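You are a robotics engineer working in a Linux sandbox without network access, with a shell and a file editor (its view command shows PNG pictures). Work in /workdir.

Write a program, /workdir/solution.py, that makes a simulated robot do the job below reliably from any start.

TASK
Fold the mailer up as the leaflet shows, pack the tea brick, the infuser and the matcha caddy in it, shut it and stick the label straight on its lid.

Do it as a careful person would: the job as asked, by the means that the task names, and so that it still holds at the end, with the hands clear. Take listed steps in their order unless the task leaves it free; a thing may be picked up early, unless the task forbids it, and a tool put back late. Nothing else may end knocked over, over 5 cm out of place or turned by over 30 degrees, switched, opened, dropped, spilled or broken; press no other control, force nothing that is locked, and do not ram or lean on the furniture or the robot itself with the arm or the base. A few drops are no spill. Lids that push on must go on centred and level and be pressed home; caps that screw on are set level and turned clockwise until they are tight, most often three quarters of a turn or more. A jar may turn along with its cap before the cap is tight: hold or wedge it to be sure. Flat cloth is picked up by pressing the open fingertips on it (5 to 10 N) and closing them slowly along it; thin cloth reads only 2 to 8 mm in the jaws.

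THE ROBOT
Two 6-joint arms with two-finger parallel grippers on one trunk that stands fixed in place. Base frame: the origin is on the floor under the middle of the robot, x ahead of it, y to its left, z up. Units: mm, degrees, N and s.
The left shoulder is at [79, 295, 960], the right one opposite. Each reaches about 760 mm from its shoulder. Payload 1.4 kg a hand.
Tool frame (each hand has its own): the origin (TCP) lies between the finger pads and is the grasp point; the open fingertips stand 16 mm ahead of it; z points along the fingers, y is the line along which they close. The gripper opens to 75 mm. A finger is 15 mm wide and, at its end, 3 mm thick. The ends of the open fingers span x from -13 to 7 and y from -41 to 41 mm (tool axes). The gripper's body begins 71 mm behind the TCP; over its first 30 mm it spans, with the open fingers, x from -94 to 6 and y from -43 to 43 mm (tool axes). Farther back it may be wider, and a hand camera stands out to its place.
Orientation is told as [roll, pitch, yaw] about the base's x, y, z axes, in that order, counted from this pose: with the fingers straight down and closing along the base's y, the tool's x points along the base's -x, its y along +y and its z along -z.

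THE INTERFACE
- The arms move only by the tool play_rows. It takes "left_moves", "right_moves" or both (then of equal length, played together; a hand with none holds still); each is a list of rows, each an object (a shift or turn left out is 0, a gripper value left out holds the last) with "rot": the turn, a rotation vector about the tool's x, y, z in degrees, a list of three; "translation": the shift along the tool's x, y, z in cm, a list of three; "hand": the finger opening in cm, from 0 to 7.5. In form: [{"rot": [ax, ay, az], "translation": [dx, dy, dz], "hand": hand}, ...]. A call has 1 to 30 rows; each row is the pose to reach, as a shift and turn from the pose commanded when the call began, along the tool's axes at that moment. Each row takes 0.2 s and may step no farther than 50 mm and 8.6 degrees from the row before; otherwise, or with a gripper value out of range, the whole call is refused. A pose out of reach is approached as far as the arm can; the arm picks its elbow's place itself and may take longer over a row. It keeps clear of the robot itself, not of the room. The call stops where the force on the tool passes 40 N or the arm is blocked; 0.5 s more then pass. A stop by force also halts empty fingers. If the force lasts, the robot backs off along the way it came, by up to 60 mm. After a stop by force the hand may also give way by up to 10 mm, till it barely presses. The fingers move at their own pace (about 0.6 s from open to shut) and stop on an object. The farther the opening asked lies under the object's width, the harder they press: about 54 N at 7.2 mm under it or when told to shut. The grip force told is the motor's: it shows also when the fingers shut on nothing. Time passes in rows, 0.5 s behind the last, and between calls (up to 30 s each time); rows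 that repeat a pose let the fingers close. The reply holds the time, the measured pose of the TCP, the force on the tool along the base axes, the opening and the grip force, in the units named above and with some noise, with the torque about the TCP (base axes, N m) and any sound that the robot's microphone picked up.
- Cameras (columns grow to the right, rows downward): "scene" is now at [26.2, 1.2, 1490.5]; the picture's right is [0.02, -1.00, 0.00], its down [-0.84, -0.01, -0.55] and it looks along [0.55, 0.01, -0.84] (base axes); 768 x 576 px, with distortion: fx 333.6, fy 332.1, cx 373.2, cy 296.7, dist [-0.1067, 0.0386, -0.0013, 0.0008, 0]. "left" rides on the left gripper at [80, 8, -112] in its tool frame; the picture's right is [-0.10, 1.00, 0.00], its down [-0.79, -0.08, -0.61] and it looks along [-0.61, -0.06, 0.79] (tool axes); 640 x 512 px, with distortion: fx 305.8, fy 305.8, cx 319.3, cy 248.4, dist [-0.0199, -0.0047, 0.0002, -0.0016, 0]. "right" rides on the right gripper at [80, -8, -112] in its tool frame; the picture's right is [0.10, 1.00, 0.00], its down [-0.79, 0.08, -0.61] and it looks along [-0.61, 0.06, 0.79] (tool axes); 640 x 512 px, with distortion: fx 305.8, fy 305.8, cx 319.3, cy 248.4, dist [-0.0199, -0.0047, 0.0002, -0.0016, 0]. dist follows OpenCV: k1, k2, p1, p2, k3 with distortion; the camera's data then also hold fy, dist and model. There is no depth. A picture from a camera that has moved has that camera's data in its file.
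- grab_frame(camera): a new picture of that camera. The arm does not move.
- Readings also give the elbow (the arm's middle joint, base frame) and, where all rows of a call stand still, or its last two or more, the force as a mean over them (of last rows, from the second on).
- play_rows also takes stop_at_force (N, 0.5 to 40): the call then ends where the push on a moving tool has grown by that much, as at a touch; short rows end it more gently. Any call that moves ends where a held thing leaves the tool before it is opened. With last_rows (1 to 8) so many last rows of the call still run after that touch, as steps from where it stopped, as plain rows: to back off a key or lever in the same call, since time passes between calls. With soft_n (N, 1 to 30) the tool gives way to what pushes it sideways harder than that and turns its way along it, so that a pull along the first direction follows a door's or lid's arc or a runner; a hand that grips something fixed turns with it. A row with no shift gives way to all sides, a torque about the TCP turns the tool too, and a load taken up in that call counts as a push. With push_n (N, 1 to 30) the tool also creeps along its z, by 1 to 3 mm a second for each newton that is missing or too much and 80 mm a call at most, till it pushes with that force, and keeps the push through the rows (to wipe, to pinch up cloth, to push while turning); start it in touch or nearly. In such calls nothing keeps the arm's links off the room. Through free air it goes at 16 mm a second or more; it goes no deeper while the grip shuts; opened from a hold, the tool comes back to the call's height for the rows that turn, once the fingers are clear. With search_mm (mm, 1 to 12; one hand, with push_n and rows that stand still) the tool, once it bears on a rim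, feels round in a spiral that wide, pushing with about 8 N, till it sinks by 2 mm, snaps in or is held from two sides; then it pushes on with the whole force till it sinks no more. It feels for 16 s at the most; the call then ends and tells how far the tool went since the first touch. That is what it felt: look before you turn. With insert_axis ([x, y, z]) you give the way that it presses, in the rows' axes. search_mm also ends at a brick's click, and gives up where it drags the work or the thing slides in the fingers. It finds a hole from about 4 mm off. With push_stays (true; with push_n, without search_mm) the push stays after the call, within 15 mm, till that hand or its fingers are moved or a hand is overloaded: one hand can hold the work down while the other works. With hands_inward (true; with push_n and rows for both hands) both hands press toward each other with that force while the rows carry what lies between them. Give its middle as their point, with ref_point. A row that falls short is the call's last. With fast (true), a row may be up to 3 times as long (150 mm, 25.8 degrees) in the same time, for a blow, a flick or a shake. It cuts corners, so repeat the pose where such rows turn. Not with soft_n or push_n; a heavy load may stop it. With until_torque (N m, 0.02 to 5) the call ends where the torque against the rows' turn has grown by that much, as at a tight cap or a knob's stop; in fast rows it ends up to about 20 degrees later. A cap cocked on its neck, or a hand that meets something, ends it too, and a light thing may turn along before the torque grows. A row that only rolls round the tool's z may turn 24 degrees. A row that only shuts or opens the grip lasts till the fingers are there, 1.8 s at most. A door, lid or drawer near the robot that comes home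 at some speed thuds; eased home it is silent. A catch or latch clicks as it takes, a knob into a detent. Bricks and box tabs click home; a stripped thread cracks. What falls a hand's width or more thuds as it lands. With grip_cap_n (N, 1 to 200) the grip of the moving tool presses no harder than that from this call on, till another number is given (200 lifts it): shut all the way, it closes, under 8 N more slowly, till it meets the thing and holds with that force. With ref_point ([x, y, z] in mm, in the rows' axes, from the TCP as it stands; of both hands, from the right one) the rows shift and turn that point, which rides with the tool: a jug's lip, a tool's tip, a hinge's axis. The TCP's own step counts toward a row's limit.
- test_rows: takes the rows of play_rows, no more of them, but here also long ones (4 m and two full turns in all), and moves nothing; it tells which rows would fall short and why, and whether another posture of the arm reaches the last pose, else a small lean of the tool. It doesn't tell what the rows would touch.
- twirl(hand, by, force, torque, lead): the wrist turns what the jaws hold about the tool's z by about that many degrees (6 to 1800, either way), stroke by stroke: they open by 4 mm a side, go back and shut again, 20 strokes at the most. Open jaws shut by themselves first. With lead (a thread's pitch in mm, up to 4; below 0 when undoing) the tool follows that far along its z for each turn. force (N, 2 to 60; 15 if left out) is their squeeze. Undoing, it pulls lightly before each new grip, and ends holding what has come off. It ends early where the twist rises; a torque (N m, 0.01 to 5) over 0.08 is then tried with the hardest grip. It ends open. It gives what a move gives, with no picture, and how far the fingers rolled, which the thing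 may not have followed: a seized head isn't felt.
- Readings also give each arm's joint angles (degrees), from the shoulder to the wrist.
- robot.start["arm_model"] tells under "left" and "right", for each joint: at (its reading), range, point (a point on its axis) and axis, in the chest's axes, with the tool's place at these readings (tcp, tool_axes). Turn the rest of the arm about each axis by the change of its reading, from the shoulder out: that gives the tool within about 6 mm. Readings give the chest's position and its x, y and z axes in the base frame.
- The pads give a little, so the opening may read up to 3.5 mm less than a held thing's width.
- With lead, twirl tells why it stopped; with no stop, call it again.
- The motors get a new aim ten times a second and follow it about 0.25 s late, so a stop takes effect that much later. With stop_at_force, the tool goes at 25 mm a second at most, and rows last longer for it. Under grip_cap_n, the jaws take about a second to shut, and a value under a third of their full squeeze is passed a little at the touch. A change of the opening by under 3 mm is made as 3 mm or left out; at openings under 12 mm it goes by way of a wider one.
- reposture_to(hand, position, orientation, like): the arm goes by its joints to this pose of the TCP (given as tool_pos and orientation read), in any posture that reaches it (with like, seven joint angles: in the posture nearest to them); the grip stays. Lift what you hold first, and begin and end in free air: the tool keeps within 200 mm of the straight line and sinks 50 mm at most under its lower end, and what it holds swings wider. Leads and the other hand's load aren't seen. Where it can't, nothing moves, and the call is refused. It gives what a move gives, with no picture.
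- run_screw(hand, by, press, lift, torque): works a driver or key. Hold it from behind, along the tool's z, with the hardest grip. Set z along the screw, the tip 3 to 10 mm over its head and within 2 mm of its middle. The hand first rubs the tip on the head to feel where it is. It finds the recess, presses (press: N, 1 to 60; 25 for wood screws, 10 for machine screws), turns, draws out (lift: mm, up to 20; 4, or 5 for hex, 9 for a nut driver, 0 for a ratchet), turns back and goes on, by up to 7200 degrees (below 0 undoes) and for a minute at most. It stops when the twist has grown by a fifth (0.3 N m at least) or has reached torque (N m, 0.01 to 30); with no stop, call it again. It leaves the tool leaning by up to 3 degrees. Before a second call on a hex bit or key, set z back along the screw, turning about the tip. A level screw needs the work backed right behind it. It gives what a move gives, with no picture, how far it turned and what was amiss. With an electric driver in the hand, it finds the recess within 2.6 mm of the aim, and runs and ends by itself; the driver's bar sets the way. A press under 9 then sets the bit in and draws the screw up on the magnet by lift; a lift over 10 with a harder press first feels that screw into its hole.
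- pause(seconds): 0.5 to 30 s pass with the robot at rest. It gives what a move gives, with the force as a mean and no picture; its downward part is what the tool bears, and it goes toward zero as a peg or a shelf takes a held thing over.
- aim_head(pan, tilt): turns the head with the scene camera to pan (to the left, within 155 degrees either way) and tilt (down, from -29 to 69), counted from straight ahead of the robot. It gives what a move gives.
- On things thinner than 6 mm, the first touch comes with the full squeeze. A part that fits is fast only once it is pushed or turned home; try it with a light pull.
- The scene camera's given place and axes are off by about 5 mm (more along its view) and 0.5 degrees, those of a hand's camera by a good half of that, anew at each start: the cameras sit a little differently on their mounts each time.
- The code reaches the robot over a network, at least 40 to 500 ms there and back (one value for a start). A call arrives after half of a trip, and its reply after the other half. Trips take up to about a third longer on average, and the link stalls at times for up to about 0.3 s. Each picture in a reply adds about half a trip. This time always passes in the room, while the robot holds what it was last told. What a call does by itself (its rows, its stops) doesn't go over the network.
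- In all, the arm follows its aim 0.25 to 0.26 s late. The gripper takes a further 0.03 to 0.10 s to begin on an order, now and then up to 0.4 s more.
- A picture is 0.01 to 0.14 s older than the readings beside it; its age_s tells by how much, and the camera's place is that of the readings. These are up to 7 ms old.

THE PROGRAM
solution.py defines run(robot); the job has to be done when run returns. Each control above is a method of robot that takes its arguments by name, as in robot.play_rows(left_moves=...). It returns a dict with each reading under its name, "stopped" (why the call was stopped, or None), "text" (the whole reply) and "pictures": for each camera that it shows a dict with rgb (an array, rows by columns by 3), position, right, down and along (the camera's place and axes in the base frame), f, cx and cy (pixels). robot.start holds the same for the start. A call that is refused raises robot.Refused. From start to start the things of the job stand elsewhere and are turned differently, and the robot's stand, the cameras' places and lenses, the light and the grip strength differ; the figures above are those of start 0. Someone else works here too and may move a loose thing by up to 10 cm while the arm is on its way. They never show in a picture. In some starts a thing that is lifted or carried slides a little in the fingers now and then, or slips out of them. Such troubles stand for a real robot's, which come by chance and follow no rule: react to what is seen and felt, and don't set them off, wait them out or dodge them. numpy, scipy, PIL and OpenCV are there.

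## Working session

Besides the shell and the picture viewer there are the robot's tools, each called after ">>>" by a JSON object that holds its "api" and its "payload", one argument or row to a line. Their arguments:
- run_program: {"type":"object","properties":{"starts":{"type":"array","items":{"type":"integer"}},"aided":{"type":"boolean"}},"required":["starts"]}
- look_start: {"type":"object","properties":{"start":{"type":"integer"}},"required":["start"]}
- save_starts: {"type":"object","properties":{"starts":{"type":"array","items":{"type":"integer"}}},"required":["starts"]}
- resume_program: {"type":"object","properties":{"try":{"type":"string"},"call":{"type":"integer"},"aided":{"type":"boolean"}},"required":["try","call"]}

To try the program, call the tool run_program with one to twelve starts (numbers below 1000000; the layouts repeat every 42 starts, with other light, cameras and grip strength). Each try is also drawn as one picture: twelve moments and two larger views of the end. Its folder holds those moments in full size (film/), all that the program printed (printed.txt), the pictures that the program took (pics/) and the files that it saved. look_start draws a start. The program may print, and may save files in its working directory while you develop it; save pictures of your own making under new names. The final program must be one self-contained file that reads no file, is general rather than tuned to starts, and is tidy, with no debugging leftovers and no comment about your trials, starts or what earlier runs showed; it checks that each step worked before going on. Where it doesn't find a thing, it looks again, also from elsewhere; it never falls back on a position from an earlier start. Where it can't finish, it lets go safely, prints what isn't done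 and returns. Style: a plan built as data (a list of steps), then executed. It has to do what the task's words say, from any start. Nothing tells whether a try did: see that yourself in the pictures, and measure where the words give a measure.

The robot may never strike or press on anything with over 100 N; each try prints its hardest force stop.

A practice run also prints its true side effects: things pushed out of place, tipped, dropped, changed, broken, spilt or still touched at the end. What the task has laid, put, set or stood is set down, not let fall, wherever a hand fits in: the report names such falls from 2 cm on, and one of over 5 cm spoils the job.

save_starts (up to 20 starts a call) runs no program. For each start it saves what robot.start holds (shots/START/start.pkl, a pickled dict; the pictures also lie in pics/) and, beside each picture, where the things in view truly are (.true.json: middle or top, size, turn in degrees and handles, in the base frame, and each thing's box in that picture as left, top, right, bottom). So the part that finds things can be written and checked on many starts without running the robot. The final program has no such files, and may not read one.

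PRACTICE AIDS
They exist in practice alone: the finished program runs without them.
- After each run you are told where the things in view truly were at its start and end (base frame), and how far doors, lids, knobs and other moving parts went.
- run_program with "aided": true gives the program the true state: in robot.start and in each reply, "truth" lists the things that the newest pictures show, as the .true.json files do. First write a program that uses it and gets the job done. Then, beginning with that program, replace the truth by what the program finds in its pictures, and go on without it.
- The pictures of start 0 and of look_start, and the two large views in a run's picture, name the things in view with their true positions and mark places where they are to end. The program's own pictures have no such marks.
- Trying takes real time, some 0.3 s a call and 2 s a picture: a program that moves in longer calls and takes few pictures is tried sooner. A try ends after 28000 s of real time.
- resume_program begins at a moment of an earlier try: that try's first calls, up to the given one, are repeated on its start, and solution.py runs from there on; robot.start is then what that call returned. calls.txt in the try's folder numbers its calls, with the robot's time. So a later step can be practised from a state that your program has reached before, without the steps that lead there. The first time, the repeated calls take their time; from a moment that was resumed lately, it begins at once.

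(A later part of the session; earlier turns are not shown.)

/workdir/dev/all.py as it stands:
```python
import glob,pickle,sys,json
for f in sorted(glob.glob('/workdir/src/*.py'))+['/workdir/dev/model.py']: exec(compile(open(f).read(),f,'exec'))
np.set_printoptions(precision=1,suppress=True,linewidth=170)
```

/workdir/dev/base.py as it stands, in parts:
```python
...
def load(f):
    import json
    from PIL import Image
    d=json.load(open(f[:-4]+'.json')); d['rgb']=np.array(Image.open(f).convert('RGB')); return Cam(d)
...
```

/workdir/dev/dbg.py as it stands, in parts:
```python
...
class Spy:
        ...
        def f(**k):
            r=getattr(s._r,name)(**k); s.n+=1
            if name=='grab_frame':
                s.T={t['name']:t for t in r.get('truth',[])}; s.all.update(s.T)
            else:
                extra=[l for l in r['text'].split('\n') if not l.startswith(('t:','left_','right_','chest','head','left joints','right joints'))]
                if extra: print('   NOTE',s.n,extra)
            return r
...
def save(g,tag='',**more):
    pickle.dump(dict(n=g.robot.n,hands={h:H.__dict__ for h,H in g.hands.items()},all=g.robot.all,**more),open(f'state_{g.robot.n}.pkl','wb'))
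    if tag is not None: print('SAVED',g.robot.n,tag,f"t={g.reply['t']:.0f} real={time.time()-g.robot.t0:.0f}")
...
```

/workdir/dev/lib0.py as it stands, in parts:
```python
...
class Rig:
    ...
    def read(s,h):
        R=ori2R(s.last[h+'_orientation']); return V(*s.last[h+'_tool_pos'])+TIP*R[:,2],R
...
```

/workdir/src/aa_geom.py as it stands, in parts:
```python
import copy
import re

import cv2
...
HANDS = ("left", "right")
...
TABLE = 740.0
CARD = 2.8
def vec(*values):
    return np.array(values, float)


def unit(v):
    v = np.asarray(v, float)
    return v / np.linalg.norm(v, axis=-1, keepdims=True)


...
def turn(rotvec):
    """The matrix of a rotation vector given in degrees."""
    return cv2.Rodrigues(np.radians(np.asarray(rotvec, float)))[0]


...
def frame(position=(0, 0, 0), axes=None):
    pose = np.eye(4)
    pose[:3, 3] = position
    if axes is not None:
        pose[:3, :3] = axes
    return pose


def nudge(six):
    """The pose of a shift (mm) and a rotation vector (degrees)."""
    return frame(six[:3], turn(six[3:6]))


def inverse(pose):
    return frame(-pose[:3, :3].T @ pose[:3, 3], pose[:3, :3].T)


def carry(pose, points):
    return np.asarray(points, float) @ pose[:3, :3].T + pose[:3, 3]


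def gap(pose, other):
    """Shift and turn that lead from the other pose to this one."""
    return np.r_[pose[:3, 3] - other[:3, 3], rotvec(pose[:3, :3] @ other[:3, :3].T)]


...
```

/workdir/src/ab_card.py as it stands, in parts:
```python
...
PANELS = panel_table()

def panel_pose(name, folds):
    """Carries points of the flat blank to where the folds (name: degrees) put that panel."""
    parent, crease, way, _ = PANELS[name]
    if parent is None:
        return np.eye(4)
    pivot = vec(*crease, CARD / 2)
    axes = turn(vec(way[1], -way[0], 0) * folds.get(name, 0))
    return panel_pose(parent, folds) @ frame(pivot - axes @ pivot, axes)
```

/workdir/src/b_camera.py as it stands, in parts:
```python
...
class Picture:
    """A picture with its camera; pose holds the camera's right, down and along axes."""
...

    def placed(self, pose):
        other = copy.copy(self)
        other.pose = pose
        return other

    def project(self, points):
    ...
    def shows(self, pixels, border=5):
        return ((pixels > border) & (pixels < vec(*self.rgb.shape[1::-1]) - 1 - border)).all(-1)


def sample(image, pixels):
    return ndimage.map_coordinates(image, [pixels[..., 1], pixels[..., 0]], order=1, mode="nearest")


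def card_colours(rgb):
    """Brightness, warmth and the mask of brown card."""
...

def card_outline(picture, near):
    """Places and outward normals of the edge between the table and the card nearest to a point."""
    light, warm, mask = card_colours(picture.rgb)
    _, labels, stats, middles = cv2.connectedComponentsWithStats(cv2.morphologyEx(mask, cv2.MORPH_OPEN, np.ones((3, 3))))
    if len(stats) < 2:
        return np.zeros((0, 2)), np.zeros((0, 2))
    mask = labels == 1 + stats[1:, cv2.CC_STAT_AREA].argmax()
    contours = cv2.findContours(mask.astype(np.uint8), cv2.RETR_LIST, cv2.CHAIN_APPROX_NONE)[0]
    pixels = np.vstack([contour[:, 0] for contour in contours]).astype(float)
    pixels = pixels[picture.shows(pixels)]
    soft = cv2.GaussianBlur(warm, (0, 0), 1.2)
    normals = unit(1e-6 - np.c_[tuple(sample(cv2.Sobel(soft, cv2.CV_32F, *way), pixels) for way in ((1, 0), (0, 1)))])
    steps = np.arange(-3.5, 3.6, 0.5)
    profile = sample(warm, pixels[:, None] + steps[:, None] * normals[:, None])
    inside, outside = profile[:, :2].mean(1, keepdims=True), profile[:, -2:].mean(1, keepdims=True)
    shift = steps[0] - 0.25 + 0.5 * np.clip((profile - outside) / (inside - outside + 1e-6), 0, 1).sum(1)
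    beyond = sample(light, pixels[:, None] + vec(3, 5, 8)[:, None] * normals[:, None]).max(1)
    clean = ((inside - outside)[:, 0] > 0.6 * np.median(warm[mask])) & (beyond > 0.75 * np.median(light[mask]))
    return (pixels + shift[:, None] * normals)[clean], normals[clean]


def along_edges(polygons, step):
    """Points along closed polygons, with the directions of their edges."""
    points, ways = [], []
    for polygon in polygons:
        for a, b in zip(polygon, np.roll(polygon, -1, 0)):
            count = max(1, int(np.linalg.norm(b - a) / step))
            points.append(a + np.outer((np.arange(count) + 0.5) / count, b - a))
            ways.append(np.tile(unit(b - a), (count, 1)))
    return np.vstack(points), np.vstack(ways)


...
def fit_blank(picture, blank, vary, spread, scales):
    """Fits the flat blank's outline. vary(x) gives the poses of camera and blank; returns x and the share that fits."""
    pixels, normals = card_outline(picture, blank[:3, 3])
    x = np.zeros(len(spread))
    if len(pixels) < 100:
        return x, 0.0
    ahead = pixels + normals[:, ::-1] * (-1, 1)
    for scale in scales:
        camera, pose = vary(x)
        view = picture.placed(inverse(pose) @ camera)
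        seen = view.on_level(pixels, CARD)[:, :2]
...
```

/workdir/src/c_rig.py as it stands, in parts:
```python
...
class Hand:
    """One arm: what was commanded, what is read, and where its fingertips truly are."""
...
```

View /tmp/a.png

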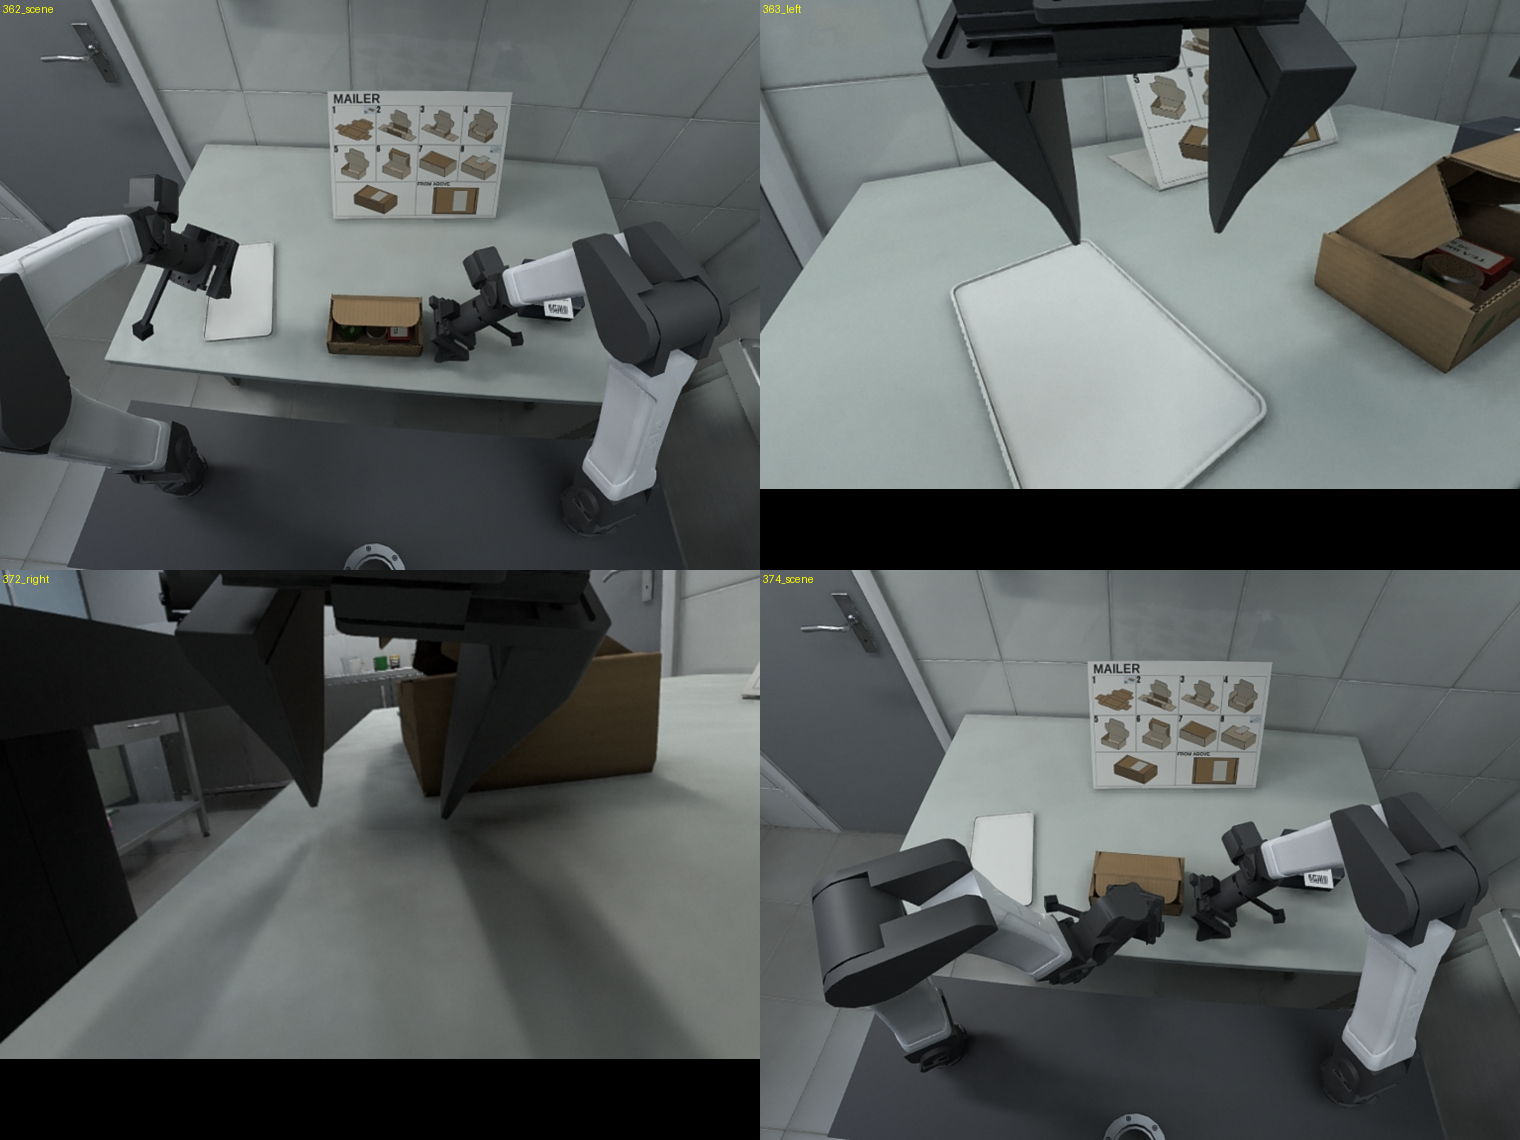

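```bash
cd /workdir && cat > src/bb_fit.py <<'E'


# ---------------------------------------------------------------- seeing the mailer


def rim_table():
    """Points along both faces' outlines of all panels, their directions, and the panel of each."""
    points, ways, owners = [], [], []
    for index, (_, _, _, outline) in enumerate(PANELS.values()):
        places, along = along_edges([np.array(outline, float)], 1.5)
        for z in (0, CARD):
            points.append(np.c_[places, np.full(len(places), z)])
            ways.append(np.c_[along, np.zeros(len(places))])
            owners.append(np.full(len(places), index))
    return np.vstack(points), np.vstack(ways), np.concatenate(owners)


RIM_POINTS, RIM_WAYS, RIM_OWNERS = rim_table()


def panel_poses(box, folds):
    poses = {None: box}
    for name, (parent, *_) in PANELS.items():
        poses[name] = poses[parent] @ crease_pose(name, folds.get(name, 0))
    return np.array(list(poses.values())[1:])


def rims(poses, which=slice(None), step=0.0):
    own = poses[RIM_OWNERS[which]]
    return np.einsum("nij,nj->ni", own[:, :3, :3], RIM_POINTS[which] + step * RIM_WAYS[which]) + own[:, :3, 3]


def shadow(picture, poses):
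    """The mask of the mailer in the picture."""
    mask = np.zeros(picture.rgb.shape[:2], np.uint8)
    for pose, (_, _, _, outline) in zip(poses, PANELS.values()):
        low, high = (np.int32(8 * np.clip(picture.project(carry(pose, np.c_[outline, np.full(len(outline), z)])), -3e3, 3e3))
                     for z in (0, CARD))
        for face in [low, high, *np.stack([low, high, np.roll(high, 1, 0), np.roll(low, 1, 0)], 1)]:
            cv2.fillPoly(mask, [face], 1, shift=3)
    return mask


def silhouette(picture, poses):
    """The rim points on the mailer's outline in the picture: their numbers, pixels and outward normals."""
    mask = cv2.morphologyEx(shadow(picture, poses), cv2.MORPH_CLOSE, np.ones((3, 3)))
    pixels = picture.project(rims(poses))
    normals = unit(picture.project(rims(poses, step=0.5)) - pixels + 1e-9)[:, ::-1] * (-1, 1)
    ahead, behind = (sample(np.float32(mask), pixels + s * 1.6 * normals) > 0.5 for s in (1, -1))
    which = np.flatnonzero((ahead != behind) & picture.shows(pixels, -40))
    return which, pixels[which], (normals * np.where(ahead, -1, 1)[:, None])[which]


def fit_mailer(pictures, box, folds, spreads, scales=(24, 16, 10, 6, 4, 2.5, 1.5, 1, 0.7, 0.7)):
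    """Fits the mailer's outline. spreads tells how far "box" (x, y, yaw), each fold and each picture's camera may be off.

    Returns what the fit found for each of them, how unsure that is, and the share of each picture's outline that fits."""
    ends = np.cumsum([np.size(spread) for spread in spreads.values()])
    width = np.hstack(list(spreads.values())).astype(float)

    def state(x):
        parts = dict(zip(spreads, np.split(x * width, ends[:-1])))
        shift = parts.pop("box", np.zeros(3))
        found = {"box": box @ nudge((shift[0], shift[1], 0, 0, 0, shift[2]))}
        found.update({picture: picture.pose @ nudge(parts.pop(picture, np.zeros(6))) for picture in pictures})
        return {**folds, **found, **{name: folds.get(name, 0) + part[0] for name, part in parts.items()}}

    def misfit(x, pairs):
        now = state(x)
        poses = panel_poses(now["box"], now)
        return np.concatenate([((picture.placed(now[picture]).project(rims(poses, which)) - seen) * normals).sum(1)
                               for picture, (which, seen, normals) in zip(pictures, pairs)])

    x = np.zeros(len(width))
    for scale in scales:
        now, pairs, counts = state(x), [], []
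        for picture in pictures:
            seen, outward = picture.outline
            which, pixels, normals = silhouette(picture.placed(now[picture]), panel_poses(now["box"], now))
            weight = 3 * min(scale, 15) + 2
            far, index = cKDTree(np.c_[pixels, weight * normals]).query(np.c_[seen, weight * outward])
            close = far < 2.5 * scale + 3
            pairs.append((which[index[close]], seen[close], normals[index[close]]))
            counts.append(max((far < 40).sum(), 30))
        off = misfit(x, pairs)
        slopes = np.column_stack([(misfit(x + 0.01 * way, pairs) - off) / 0.01 for way in np.eye(len(x))])
        step = np.zeros(len(x))
        for _ in range(4):
            weights = 0.05 / (scale**2 + (off + slopes @ step)**2)
            firmness = slopes.T * weights @ slopes + np.eye(len(x))
            step = -np.linalg.solve(firmness, slopes.T @ (weights * off) + x)
        x += step
    unsure = dict(zip(spreads, np.split(np.sqrt(np.diag(np.linalg.inv(firmness))) * width, ends[:-1])))
    fitting = np.split(np.abs(off + slopes @ step) < 1.5, np.cumsum([len(pair[0]) for pair in pairs])[:-1])
    return state(x), unsure, [part.sum() / count for part, count in zip(fitting, counts)]
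E
python3 - <<'E'
import re
s=open('/workdir/src/ab_card.py').read()
a=s.index("def panel_pose")
s=s[:a]+'''def crease_pose(name, angle):
    parent, crease, way, _ = PANELS[name]
    if parent is None:
        return np.eye(4)
    pivot = vec(*crease, CARD / 2)
    axes = turn(vec(way[1], -way[0], 0) * angle)
    return frame(pivot - axes @ pivot, axes)


def panel_pose(name, folds):
    """Carries points of the flat blank to where the folds (name: degrees) put that panel."""
    parent = PANELS[name][0]
    return panel_pose(parent, folds) @ crease_pose(name, folds.get(name, 0)) if parent else np.eye(4)
'''
open('/workdir/src/ab_card.py','w').write(s)
s=open('/workdir/src/b_camera.py').read()
a=s.index("def card_outline"); b=s.index("def along_edges")
s=s[:a]+'''def card_outline(picture):
    """Places and outward normals of the edges between card and what is light behind it."""
    light, warm, mask = card_colours(picture.rgb)
    _, labels, stats, _ = cv2.connectedComponentsWithStats(cv2.morphologyEx(mask, cv2.MORPH_OPEN, np.ones((3, 3))))
    mask = (stats[:, cv2.CC_STAT_AREA] > 150)[labels] & (labels > 0)
    contours = cv2.findContours(mask.astype(np.uint8), cv2.RETR_LIST, cv2.CHAIN_APPROX_NONE)[0]
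    pixels = np.vstack([np.zeros((0, 2))] + [contour[:, 0] for contour in contours if len(contour) > 15])
    pixels = pixels[picture.shows(pixels)]
    soft = cv2.GaussianBlur(warm, (0, 0), 1.4)
    normals = unit(1e-6 - np.c_[tuple(sample(cv2.Sobel(soft, cv2.CV_32F, *way), pixels) for way in ((1, 0), (0, 1)))])
    steps = np.arange(-3.5, 3.6, 0.5)
    profile = sample(warm, pixels[:, None] + steps[:, None] * normals[:, None])
    inside, outside = profile[:, :2].mean(1, keepdims=True), profile[:, -2:].mean(1, keepdims=True)
    shift = steps[0] - 0.25 + 0.5 * np.clip((profile - outside) / (inside - outside + 1e-6), 0, 1).sum(1)
    beyond = sample(light, pixels[:, None] + vec(3, 5, 8)[:, None] * normals[:, None]).max(1)
    clean = (outside < 0.5 * inside - 2)[:, 0] & (beyond > 0.8 * np.median(np.append(light[mask], 70)))
    return (pixels + shift[:, None] * normals)[clean], normals[clean]


'''+s[b:]
s=s.replace("card_outline(picture, blank[:3, 3])","picture.outline")
s=s.replace('''    def placed(self, pose):''','''    @functools.cached_property
    def outline(self):
        return card_outline(self)

    def placed(self, pose):''')
open('/workdir/src/b_camera.py','w').write(s)
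s=open('/workdir/src/aa_geom.py').read().replace("import copy\n","import copy\nimport functools\n")
open('/workdir/src/aa_geom.py','w').write(s)
E
cat > dev/data.py <<'E'
exec(open('/workdir/dev/all.py').read())
import os,time
from PIL import Image
NAMES={'front':'front wall','back':'back wall','lid':'lid','tuck':'tuck flap',**{f'{s} {a}':f'{s} {b}' for s in HANDS for a,b in (('front ear','front ear'),('back ear','back ear'),('outer','outer wall'),('top','wall top'),('inner','inner wall'),('wing','lid wing'))}}
def spot(x,y,yaw): return frame((x,y,TABLE),turn(Z*yaw))
def pic(f):
    d=json.load(open(f[:-4]+'.json')); d['rgb']=np.array(Image.open(f).convert('RGB')); p=Picture(d); p.file=f; p.cam=f[:-4].split('_')[-1]; return p
def groups(run):
    """yields (call, pictures, box, folds, hands) at each saved state"""
    d=f'/workdir/runs/{run}'; calls={int(l.split()[0]):l.split()[3] for l in open(d+'/calls.txt') if l[0].isdigit()}
    fs=sorted(glob.glob(d+'/pics/*.png'),key=lambda f:int(f.split('/')[-1].split('_')[0])); G=[n for n,c in calls.items() if c=='grab_frame']
    M=dict(zip(G[::-1],fs[::-1]))
    for n in sorted(M):
        if not os.path.exists(f'{d}/state_{n}.pkl'): continue
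        S=pickle.load(open(f'{d}/state_{n}.pkl','rb')); A=S['all']; P={}; k=n; H={}
        for h in HANDS: H[h]=Hand.__new__(Hand); H[h].__dict__.update(S['hands'][h])
        while k in M:
            p=pic(M[k]); k-=1
            if p.cam in H: p.pose=H[p.cam].camera
            P.setdefault(p.cam,p)
        m=A['mailer']
        if m['tilt']<2: yield n,P,spot(*m['centre'][:2],m['yaw']+90),{k:A['mailer '+v]['now'] for k,v in NAMES.items() if 'mailer '+v in A},H
def draw(p,cam,box,folds,name,zoom=1):
    v=p.placed(cam); im=cv2.resize(p.rgb,None,fx=zoom,fy=zoom,interpolation=cv2.INTER_CUBIC)
    for px,c in ((p.outline[0],(0,255,0)),(silhouette(v,panel_poses(box,folds))[1],(255,0,0))):
        px=np.round((px[p.shows(px,1)]+.5)*zoom-.5).astype(int); im[px[:,1],px[:,0]]=c
    Image.fromarray(im).save(name)
E
cat > dev/t13.py <<'E'
exec(open('/workdir/dev/data.py').read())
for run in sys.argv[1:]:
  for n,P,B,F,H in groups(run):
    for h,p in P.items():
        t=time.time(); r,u,sh=fit_mailer([p],B,F,{p:vec(6,6,6,1.5,1.5,1.5),'lid':3,'tuck':10,'left wing':5,'right wing':5})
        draw(p,r[p],B,r,f'/tmp/f_{run[:3]}_{n}_{h}.png')
        if h in H: e=gap(r[p]@inverse(H[h].camera)@H[h].pose,H[h].pose); q=H[h].angles.round()
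        else: e=gap(r[p],p.pose); q=''
        print(n,h[0],q,e,u[p],f'{sh[0]:.2f} {time.time()-t:.1f}s')
E
python3 dev/t13.py 061_start1 062_start1 | grep -v ' s '
```

```text
286 r [15. 38. 90. 30. 50. 46.] [ 3.  -6.5 -0.1 -0.2  0.4 -0.4] [1.5 1.8 1.3 0.4 0.5 0.3] 0.88 0.5s
286 l [ -6.  29. 102.  26. -51. -40.] [ 3.1  8.9 -0.9  0.2  0.1  1.4] [1.2 1.8 1.2 0.4 0.4 0.2] 0.87 0.3s
289 r [ 16.  32. 102.  20.  54.  30.] [ 3.6 -6.1 -0.8 -0.   0.4 -0.5] [1.3 1.7 1.  0.4 0.3 0.3] 0.95 0.4s
289 l [ -7.  24. 114.  18. -56. -24.] [ 3.8  8.3 -0.5  0.2  0.3  1.5] [1.  1.3 0.7 0.3 0.3 0.2] 0.78 0.4s
292 r [ 18.  29. 107.  18.  53.  18.] [ 2.1 -5.8  0.6 -0.1  0.2 -0.3] [1.2 1.2 0.7 0.3 0.3 0.2] 0.93 0.4s
292 l [ -8.  21. 119.  16. -55. -12.] [ 2.5  8.1  0.3 -0.1  0.2  1.4] [0.8 1.  0.5 0.2 0.2 0.2] 0.86 0.4s
295 r [ 21.  26. 114.  15.  48.   7.] [ 1.  -5.8 -0.1  0.1 -0.3 -0.1] [1.3 1.5 0.6 0.3 0.2 0.4] 0.91 0.4s
295 l [-12.  18. 125.  12. -50.  -2.] [1.7 7.1 0.7 0.1 0.1 1.2] [0.8 1.1 0.4 0.2 0.2 0.2] 0.90 0.5s
298 r [ 25.  23. 121.   7.  39.   1.] [ 0.7 -4.   0.1 -0.4  0.2 -0.2] [1.5 2.6 0.7 0.5 0.4 0.6] 0.89 0.4s
298 l [-17.  14. 133.   3. -42.   3.] [1.4 5.7 0.6 0.1 0.1 1.1] [1.1 1.2 0.7 0.3 0.3 0.3] 0.93 0.5s
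305 r [ -6.  -2. 125.  32.  12. -21.] [-1.9 -6.9  0.2  0.2 -0.1 -0.8] [3.6 2.8 3.  0.5 0.6 0.4] 1.00 0.4s
305 l [-52.   9. 134.  -3.   5.  42.] [-1.5 -0.1  1.3 -0.5  0.2 -0.2] [3.3 1.7 1.  0.3 0.5 1. ] 0.99 0.4s
309 r [ -6.  -2. 125.  32.  12. -21.] [-2.4 -6.   0.7  0.1 -0.2 -0.9] [3.2 2.9 2.9 0.5 0.5 0.4] 1.00 0.5s
309 l [-58.  15. 144. -27.  17.  44.] [-2.4 -0.4  1.8 -0.1  0.3  0. ] [3.3 1.1 1.2 0.3 0.6 0.9] 1.00 0.4s
313 r [ -6.  -2. 125.  32.  12. -21.] [-1.5 -6.6  0.   0.3 -0.2 -0.7] [3.6 2.8 3.  0.5 0.6 0.4] 0.99 0.4s
313 l [-62.   7. 149. -25.  22.  43.] [-3.1  0.2  1.  -0.5  0.4 -0.2] [3.3 4.3 3.5 0.9 0.5 0.9] 0.98 0.5s
318 r [ -6.  -2. 125.  32.  12. -21.] [-0.  -6.2  2.3 -0.3 -0.3 -0.5] [3.7 3.  3.  0.5 0.6 0.4] 0.94 0.4s
318 l [-45.  21. 126.  11. -10.  38.] [-1.4  0.1  0.3 -0.4 -0.2  0.3] [1.8 1.8 2.4 0.2 0.5 0.5] 0.86 0.4s
324 r [ -6.  -2. 125.  32.  12. -21.] [-1.2 -6.5  3.  -0.3 -0.2 -0.6] [3.9 3.7 3.2 0.6 0.6 0.5] 0.94 0.4s
324 l [ 11.  -5. 128.  30. -14.  25.] [-0.7  8.3  2.9  0.5 -0.2  1.1] [3.1 3.4 2.8 0.6 0.5 0.4] 0.99 0.4s
305 r [ 22.  31. 122.  15.  40. -61.] [ 1.1 -3.9 -1.7 -0.4 -0.1 -0.3] [3.6 3.9 1.8 1.  1.1 0.8] 0.71 0.4s
305 l [ 10.  -6. 128.  30. -14.  25.] [-1.2  7.5  0.9  0.2  0.4  1. ] [2.7 2.7 2.9 0.5 0.5 0.4] 0.99 0.6s
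309 r [ 22.  31. 122.  16.  40. -60.] [ 3.1 -0.5  0.4 -0.2 -0.  -0.5] [4.7 2.3 5.2 0.5 1.1 0.5] 0.78 0.6s
309 l [-47.   5. 131.   4.  -6.  42.] [-0.3  0.8  1.6 -0.5  0.3  0.4] [3.3 2.5 2.  0.4 0.5 1. ] 1.00 0.6s
313 r [ 22.  31. 123.  18.  40. -60.] [ 1.7 -4.8  0.8  0.   0.1 -0.2] [1.9 2.9 0.7 0.5 0.4 0.7] 0.78 0.6s
313 l [-57.   7. 148. -30.  16.  48.] [-0.7 -1.1 -0.3 -0.6  0.4  0. ] [3.2 2.8 3.5 0.6 0.4 0.9] 0.94 0.5s
317 r [ 22.  31. 123.  18.  40. -60.] [ 1.2 -5.3 -0.1  0.2  0.1  0.2] [2.4 3.  0.7 0.5 0.4 0.7] 0.75 0.4s
317 l [-58.  12. 151. -44.  22.  52.] [-3.4  0.3  2.2 -0.8  0.2 -0. ] [3.2 2.2 2.1 0.3 0.5 1. ] 0.75 0.3s
321 r [ 22.  31. 123.  18.  40. -60.] [ 1.7 -5.5  0.9  0.2 -0.1  0. ] [3.6 3.1 0.9 0.5 0.6 0.7] 0.73 0.5s
321 l [-59.  15. 152. -49.  23.  51.] [-2.1  0.9  1.9 -0.8  0.3  0.2] [3.  1.8 1.3 0.3 0.4 0.9] 0.69 0.4s
325 r [ 22.  31. 123.  18.  40. -60.] [ 1.6 -5.3  0.8  0.2 -0.1  0.1] [3.6 3.2 0.9 0.5 0.6 0.7] 0.71 0.3s
325 l [-60.  19. 152. -53.  23.  51.] [-3.3  0.4  2.8 -0.8  0.1  0.3] [3.1 1.7 1.3 0.3 0.5 1. ] 0.63 0.5s
329 r [ 22.  31. 123.  17.  40. -60.] [ 1.7 -4.  -0.   0.1 -0.   0.3] [2.  2.9 0.6 0.5 0.4 0.7] 0.81 0.5s
329 l [-57.  -1. 142.  -7.   5.  39.] [-2.8 -2.   0.2 -0.5  0.8  0. ] [2.5 1.6 4.1 0.3 0.4 0.6] 0.72 0.4s
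335 r [ 15.  21. 117.  28.  49. -71.] [ 2.  -2.9  1.9 -0.3  0.2  0.4] [2.6 1.5 0.8 0.4 0.7 0.5] 0.81 0.5s
335 l [-44.  22. 125.  10. -10.  38.] [-0.8 -0.1  0.8 -0.2  0.   0.3] [1.4 0.9 0.7 0.2 0.4 0.4] 0.86 0.6s
341 r [ -5.  -2. 125.  32.  12. -21.] [ 0.5 -6.1  2.5 -0.3 -0.2 -0.3] [3.9 3.3 3.2 0.6 0.6 0.5] 0.90 0.3s
341 l [ 10.  -6. 128.  30. -14.  25.] [-2.2  7.5  1.4  0.3  0.1  1.5] [2.1 3.  2.6 0.6 0.4 0.3] 1.00 0.3s
```

```bash
cd /workdir && ls -la . src dev && wc -l src/*.py dev/*.py && cat src/aa_geom.py src/ab_card.py
```

```text
.:
total 96
drwxr-xr-x  9 agent agent  4096 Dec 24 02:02 .
drwxr-xr-x 22 root  root   4096 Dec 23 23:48 ..
drwxr-xr-x  2 agent agent  4096 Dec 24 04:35 __pycache__
drwxr-xr-x  2 agent agent  4096 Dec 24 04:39 dev
drwxr-xr-x  2 agent agent  4096 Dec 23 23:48 pics
drwxr-xr-x 65 agent agent  4096 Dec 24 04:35 runs
drwxr-xr-x 22 agent agent  4096 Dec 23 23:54 shots
-rw-r--r--  1 agent agent 59941 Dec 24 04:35 solution.py
drwxr-xr-x  2 agent agent  4096 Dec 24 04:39 src
drwxr-xr-x  3 agent agent  4096 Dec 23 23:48 start0

dev:
total 6104
drwxr-xr-x 2 agent agent    4096 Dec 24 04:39 .
drwxr-xr-x 9 agent agent    4096 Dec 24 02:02 ..
-rw-r--r-- 1 agent agent     203 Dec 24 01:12 all.py
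-rw-r--r-- 1 agent agent    6541 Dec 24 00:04 base.py
-rw-r--r-- 1 agent agent     778 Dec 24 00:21 cal.py
-rw-r--r-- 1 agent agent 6098896 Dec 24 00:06 calfit.pkl
-rw-r--r-- 1 agent agent    1273 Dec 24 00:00 cam.py
-rw-r--r-- 1 agent agent    1853 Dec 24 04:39 data.py
-rw-r--r-- 1 agent agent    5452 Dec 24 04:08 dbg.py
-rw-r--r-- 1 agent agent      71 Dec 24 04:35 e.py
-rw-r--r-- 1 agent agent    2473 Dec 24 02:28 fake.py
-rw-r--r-- 1 agent agent    3492 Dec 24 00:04 fit.py
-rw-r--r-- 1 agent agent    1776 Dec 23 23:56 kin.py
-rwxr-xr-x 1 agent agent     139 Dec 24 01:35 l
-rw-r--r-- 1 agent agent    1202 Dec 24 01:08 lay.py
-rw-r--r-- 1 agent agent    3147 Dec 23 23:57 lib0.py
-rw-r--r-- 1 agent agent     213 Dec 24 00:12 mk.sh
-rw-r--r-- 1 agent agent    5143 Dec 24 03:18 model.py
-rw-r--r-- 1 agent agent     717 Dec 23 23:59 mont.py
-rw-r--r-- 1 agent agent    2065 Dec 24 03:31 opt.py
-rw-r--r-- 1 agent agent     972 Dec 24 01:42 room.py
-rw-r--r-- 1 agent agent     648 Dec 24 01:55 s1.py
-rw-r--r-- 1 agent agent    1674 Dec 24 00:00 t1.py
-rw-r--r-- 1 agent agent     607 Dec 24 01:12 t10.py
-rw-r--r-- 1 agent agent     256 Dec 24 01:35 t11.py
-rw-r--r-- 1 agent agent    1177 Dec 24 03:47 t12.py
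-rw-r--r-- 1 agent agent     507 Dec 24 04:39 t13.py
-rw-r--r-- 1 agent agent     484 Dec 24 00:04 t2.py
-rw-r--r-- 1 agent agent    1432 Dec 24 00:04 t3.py
-rw-r--r-- 1 agent agent     486 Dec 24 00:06 t4.py
-rw-r--r-- 1 agent agent    2133 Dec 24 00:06 t5.py
-rw-r--r-- 1 agent agent    3185 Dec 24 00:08 t6.py
-rw-r--r-- 1 agent agent     828 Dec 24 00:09 t7.py
-rw-r--r-- 1 agent agent     416 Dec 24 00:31 t8.py
-rw-r--r-- 1 agent agent    2485 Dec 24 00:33 t9.py

src:
total 68
drwxr-xr-x 2 agent agent  4096 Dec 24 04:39 .
drwxr-xr-x 9 agent agent  4096 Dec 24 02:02 ..
-rw-r--r-- 1 agent agent  4159 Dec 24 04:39 aa_geom.py
-rw-r--r-- 1 agent agent  2437 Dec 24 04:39 ab_card.py
-rw-r--r-- 1 agent agent  7835 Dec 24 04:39 b_camera.py
-rw-r--r-- 1 agent agent  4827 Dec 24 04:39 bb_fit.py
-rw-r--r-- 1 agent agent  9174 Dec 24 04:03 c_rig.py
-rw-r--r-- 1 agent agent 19944 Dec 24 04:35 e_job.py
   131 src/aa_geom.py
    50 src/ab_card.py
   155 src/b_camera.py
    95 src/bb_fit.py
   196 src/c_rig.py
   353 src/e_job.py
     3 dev/all.py
   110 dev/base.py
    13 dev/cal.py
    25 dev/cam.py
    27 dev/data.py
    91 dev/dbg.py
     2 dev/e.py
    38 dev/fake.py
    49 dev/fit.py
    36 dev/kin.py
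    19 dev/lay.py
    51 dev/lib0.py
    80 dev/model.py
    15 dev/mont.py
    34 dev/opt.py
    16 dev/room.py
     7 dev/s1.py
    29 dev/t1.py
    10 dev/t10.py
     4 dev/t11.py
    19 dev/t12.py
     9 dev/t13.py
     8 dev/t2.py
    20 dev/t3.py
     9 dev/t4.py
    37 dev/t5.py
    48 dev/t6.py
    15 dev/t7.py
     7 dev/t8.py
    35 dev/t9.py
  1846 total
import copy
import functools
import re

import cv2
import numpy as np
from scipy import ndimage
from scipy.optimize import least_squares
from scipy.spatial import cKDTree
from scipy.spatial.transform import Rotation

# ---------------------------------------------------------------- geometry

HANDS = ("left", "right")
SIDE = {"left": 1, "right": -1}
OTHER = {"left": "right", "right": "left"}
X, Y, Z = np.eye(3)
FINGERS_DOWN = np.diag([-1.0, 1.0, -1.0])
TIP = 16.0
TABLE = 740.0
CARD = 2.8


def vec(*values):
    return np.array(values, float)


def unit(v):
    v = np.asarray(v, float)
    return v / np.linalg.norm(v, axis=-1, keepdims=True)


def sin(degrees):
    return np.sin(np.radians(degrees))


def cos(degrees):
    return np.cos(np.radians(degrees))


def atan(y, x):
    return np.degrees(np.arctan2(y, x))


def turn(rotvec):
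    """The matrix of a rotation vector given in degrees."""
    return cv2.Rodrigues(np.radians(np.asarray(rotvec, float)))[0]


def rotvec(matrix):
    return Rotation.from_matrix(matrix).as_rotvec(degrees=True)


def frame(position=(0, 0, 0), axes=None):
    pose = np.eye(4)
    pose[:3, 3] = position
    if axes is not None:
        pose[:3, :3] = axes
    return pose


def nudge(six):
    """The pose of a shift (mm) and a rotation vector (degrees)."""
    return frame(six[:3], turn(six[3:6]))


def inverse(pose):
    return frame(-pose[:3, :3].T @ pose[:3, 3], pose[:3, :3].T)


def carry(pose, points):
    return np.asarray(points, float) @ pose[:3, :3].T + pose[:3, 3]


def gap(pose, other):
    """Shift and turn that lead from the other pose to this one."""
    return np.r_[pose[:3, 3] - other[:3, 3], rotvec(pose[:3, :3] @ other[:3, :3].T)]


# ---------------------------------------------------------------- the arms

UPPER_ARM, FOREARM, ELBOW_CRANK, WRIST_LINK = 264.0, 252.24, 13.76, 74.0
WRIST_TO_TIP = vec(44.0, 0.0, 166.3 + TIP)
JOINT_LOW = vec(-140, -88, 22, -88, -88, -118)
JOINT_HIGH = vec(140, 118, 175, 88, 88, 118)


def arm_chain(hand, q):
    """Fingertip pose and the places of shoulder, elbow and wrist joints at the angles q."""
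    swing = turn(Z * q[0])
    pitch = q[1] + q[2] - 90 + q[3]
    shoulder = vec(60, 300 * SIDE[hand], 960) + 20 * swing[:, 0]
    elbow = shoulder + UPPER_ARM * swing @ vec(sin(q[1]), 0, cos(q[1]))
    lean = q[1] + q[2] - ELBOW_CRANK
    cuff = elbow + FOREARM * swing @ vec(sin(lean), 0, cos(lean))
    link = swing @ turn(Y * pitch)
    wrist = cuff + WRIST_LINK * link[:, 0]
    axes = link @ turn(Z * q[4]) @ turn(Y * 90) @ turn(Z * q[5])
    return frame(wrist + axes @ WRIST_TO_TIP, axes), [shoulder, elbow, cuff, wrist, wrist + 60 * link[:, 2]]


def arm_levers(hand, q):
    """How the fingertips move with each joint, in metres per radian."""
    pose, (shoulder, elbow, cuff, wrist, motor) = arm_chain(hand, q)
    across = turn(Z * q[0])[:, 1]
    axes = [Z, across, across, across, unit(motor - wrist), pose[:3, 2]]
    pivots = [vec(60, 300 * SIDE[hand], 0), shoulder, elbow, cuff, wrist, wrist]
    return np.cross(axes, pose[:3, 3] - pivots).T / 1000


def arm_angles(hand, pose):
    """The joint angles that put the fingertips at the pose."""
    axes = pose[:3, :3]
    wrist = pose[:3, 3] - axes @ WRIST_TO_TIP - vec(60, 300 * SIDE[hand], 960)
    swing = atan(wrist[1], wrist[0])
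    local = turn(-Z * swing) @ axes
    pitch = atan(-local[2, 2], local[0, 2])
    splay = atan(local[1, 2], np.hypot(local[0, 2], local[2, 2]))
    rest = (turn(Y * pitch) @ turn(Z * splay) @ turn(Y * 90)).T @ local
    out = np.hypot(wrist[0], wrist[1]) - 20 - WRIST_LINK * cos(pitch)
    up = wrist[2] + WRIST_LINK * sin(pitch)
    cosine = (out**2 + up**2 - UPPER_ARM**2 - FOREARM**2) / (2 * UPPER_ARM * FOREARM)
    bend = np.degrees(np.arccos(np.clip(cosine, -1, 1))) - 200 * max(cosine - 1, 0)
    lift = 90 - atan(up, out) - atan(FOREARM * sin(bend), UPPER_ARM + FOREARM * cos(bend))
    elbow = bend + ELBOW_CRANK
    return vec(swing, lift, elbow, pitch - lift - elbow + 90, splay, atan(rest[1, 0], rest[0, 0]))


def joint_room(hand, pose):
    q = arm_angles(hand, pose)
    return min((q - JOINT_LOW).min(), (JOINT_HIGH - q).min())


# ---------------------------------------------------------------- the mailer
# Its frame: u toward the lid, v to the left, z up from the table, origin under the middle of the base.


def both_sides(half):
    return half + [(u, -v) for u, v in half[::-1] if v]


def panel_table():
    """name: (parent, a point on the crease, the way out from the crease, outline), all on the flat blank."""
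    table = {
        "base": (None, None, None, both_sides([(-55.5, 93.3), (55.5, 93.3)])),
        "front": ("base", (-55.5, 0), (-1, 0),
                  both_sides([(-99.5, 0), (-101, 5.5), (-105, 9.3), (-110, 11), (-110, 90), (-55.5, 90)])),
        "back": ("base", (55.5, 0), (1, 0), both_sides([(55.5, 90), (110.4, 90)])),
        "lid": ("back", (110.4, 0), (1, 0), both_sides([(110.4, 82.6), (218, 82.6)])),
        "tuck": ("lid", (218, 0), (1, 0),
                 both_sides([(218, 77), (245, 77), (253.4, 75.3), (260.6, 70.6), (265.3, 63.4), (267, 55)]))}
    for side, s in SIDE.items():
        ear = [(59, 90), (59, 136), (62.5, 140), (92.7, 140), (106.5, 116.5), (108, 90)]
        for name, parent, crease, outline in (
                ("front ear", "front", 90, [(-u, v) for u, v in ear[::-1]]),
                ("back ear", "back", 90, ear),
                ("outer", "base", 93.3, [(-56.7, 93.3), (-56.7, 148.3), (56.7, 148.3), (56.7, 93.3)]),
                ("top", side + " outer", 148.3, [(-53.3, 148.3), (-53, 155.1), (53, 155.1), (53.3, 148.3)]),
                ("inner", side + " top", 155.1, [(-53, 155.1), (-50.5, 207), (50.5, 207), (53, 155.1)]),
                ("wing", "lid", 82.6, [(113.3, 82.6), (115, 91), (120, 99.5), (126, 106.3), (133, 111.7),
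                                       (145, 119.5), (158.5, 127), (195, 127), (210, 82.6)])):
            table[f"{side} {name}"] = (parent, (0, s * crease), (0, s), [(u, s * v) for u, v in outline[::s]])
    return table


PANELS = panel_table()


def crease_pose(name, angle):
    parent, crease, way, _ = PANELS[name]
    if parent is None:
        return np.eye(4)
    pivot = vec(*crease, CARD / 2)
    axes = turn(vec(way[1], -way[0], 0) * angle)
    return frame(pivot - axes @ pivot, axes)


def panel_pose(name, folds):
    """Carries points of the flat blank to where the folds (name: degrees) put that panel."""
    parent = PANELS[name][0]
    return panel_pose(parent, folds) @ crease_pose(name, folds.get(name, 0)) if parent else np.eye(4)
```

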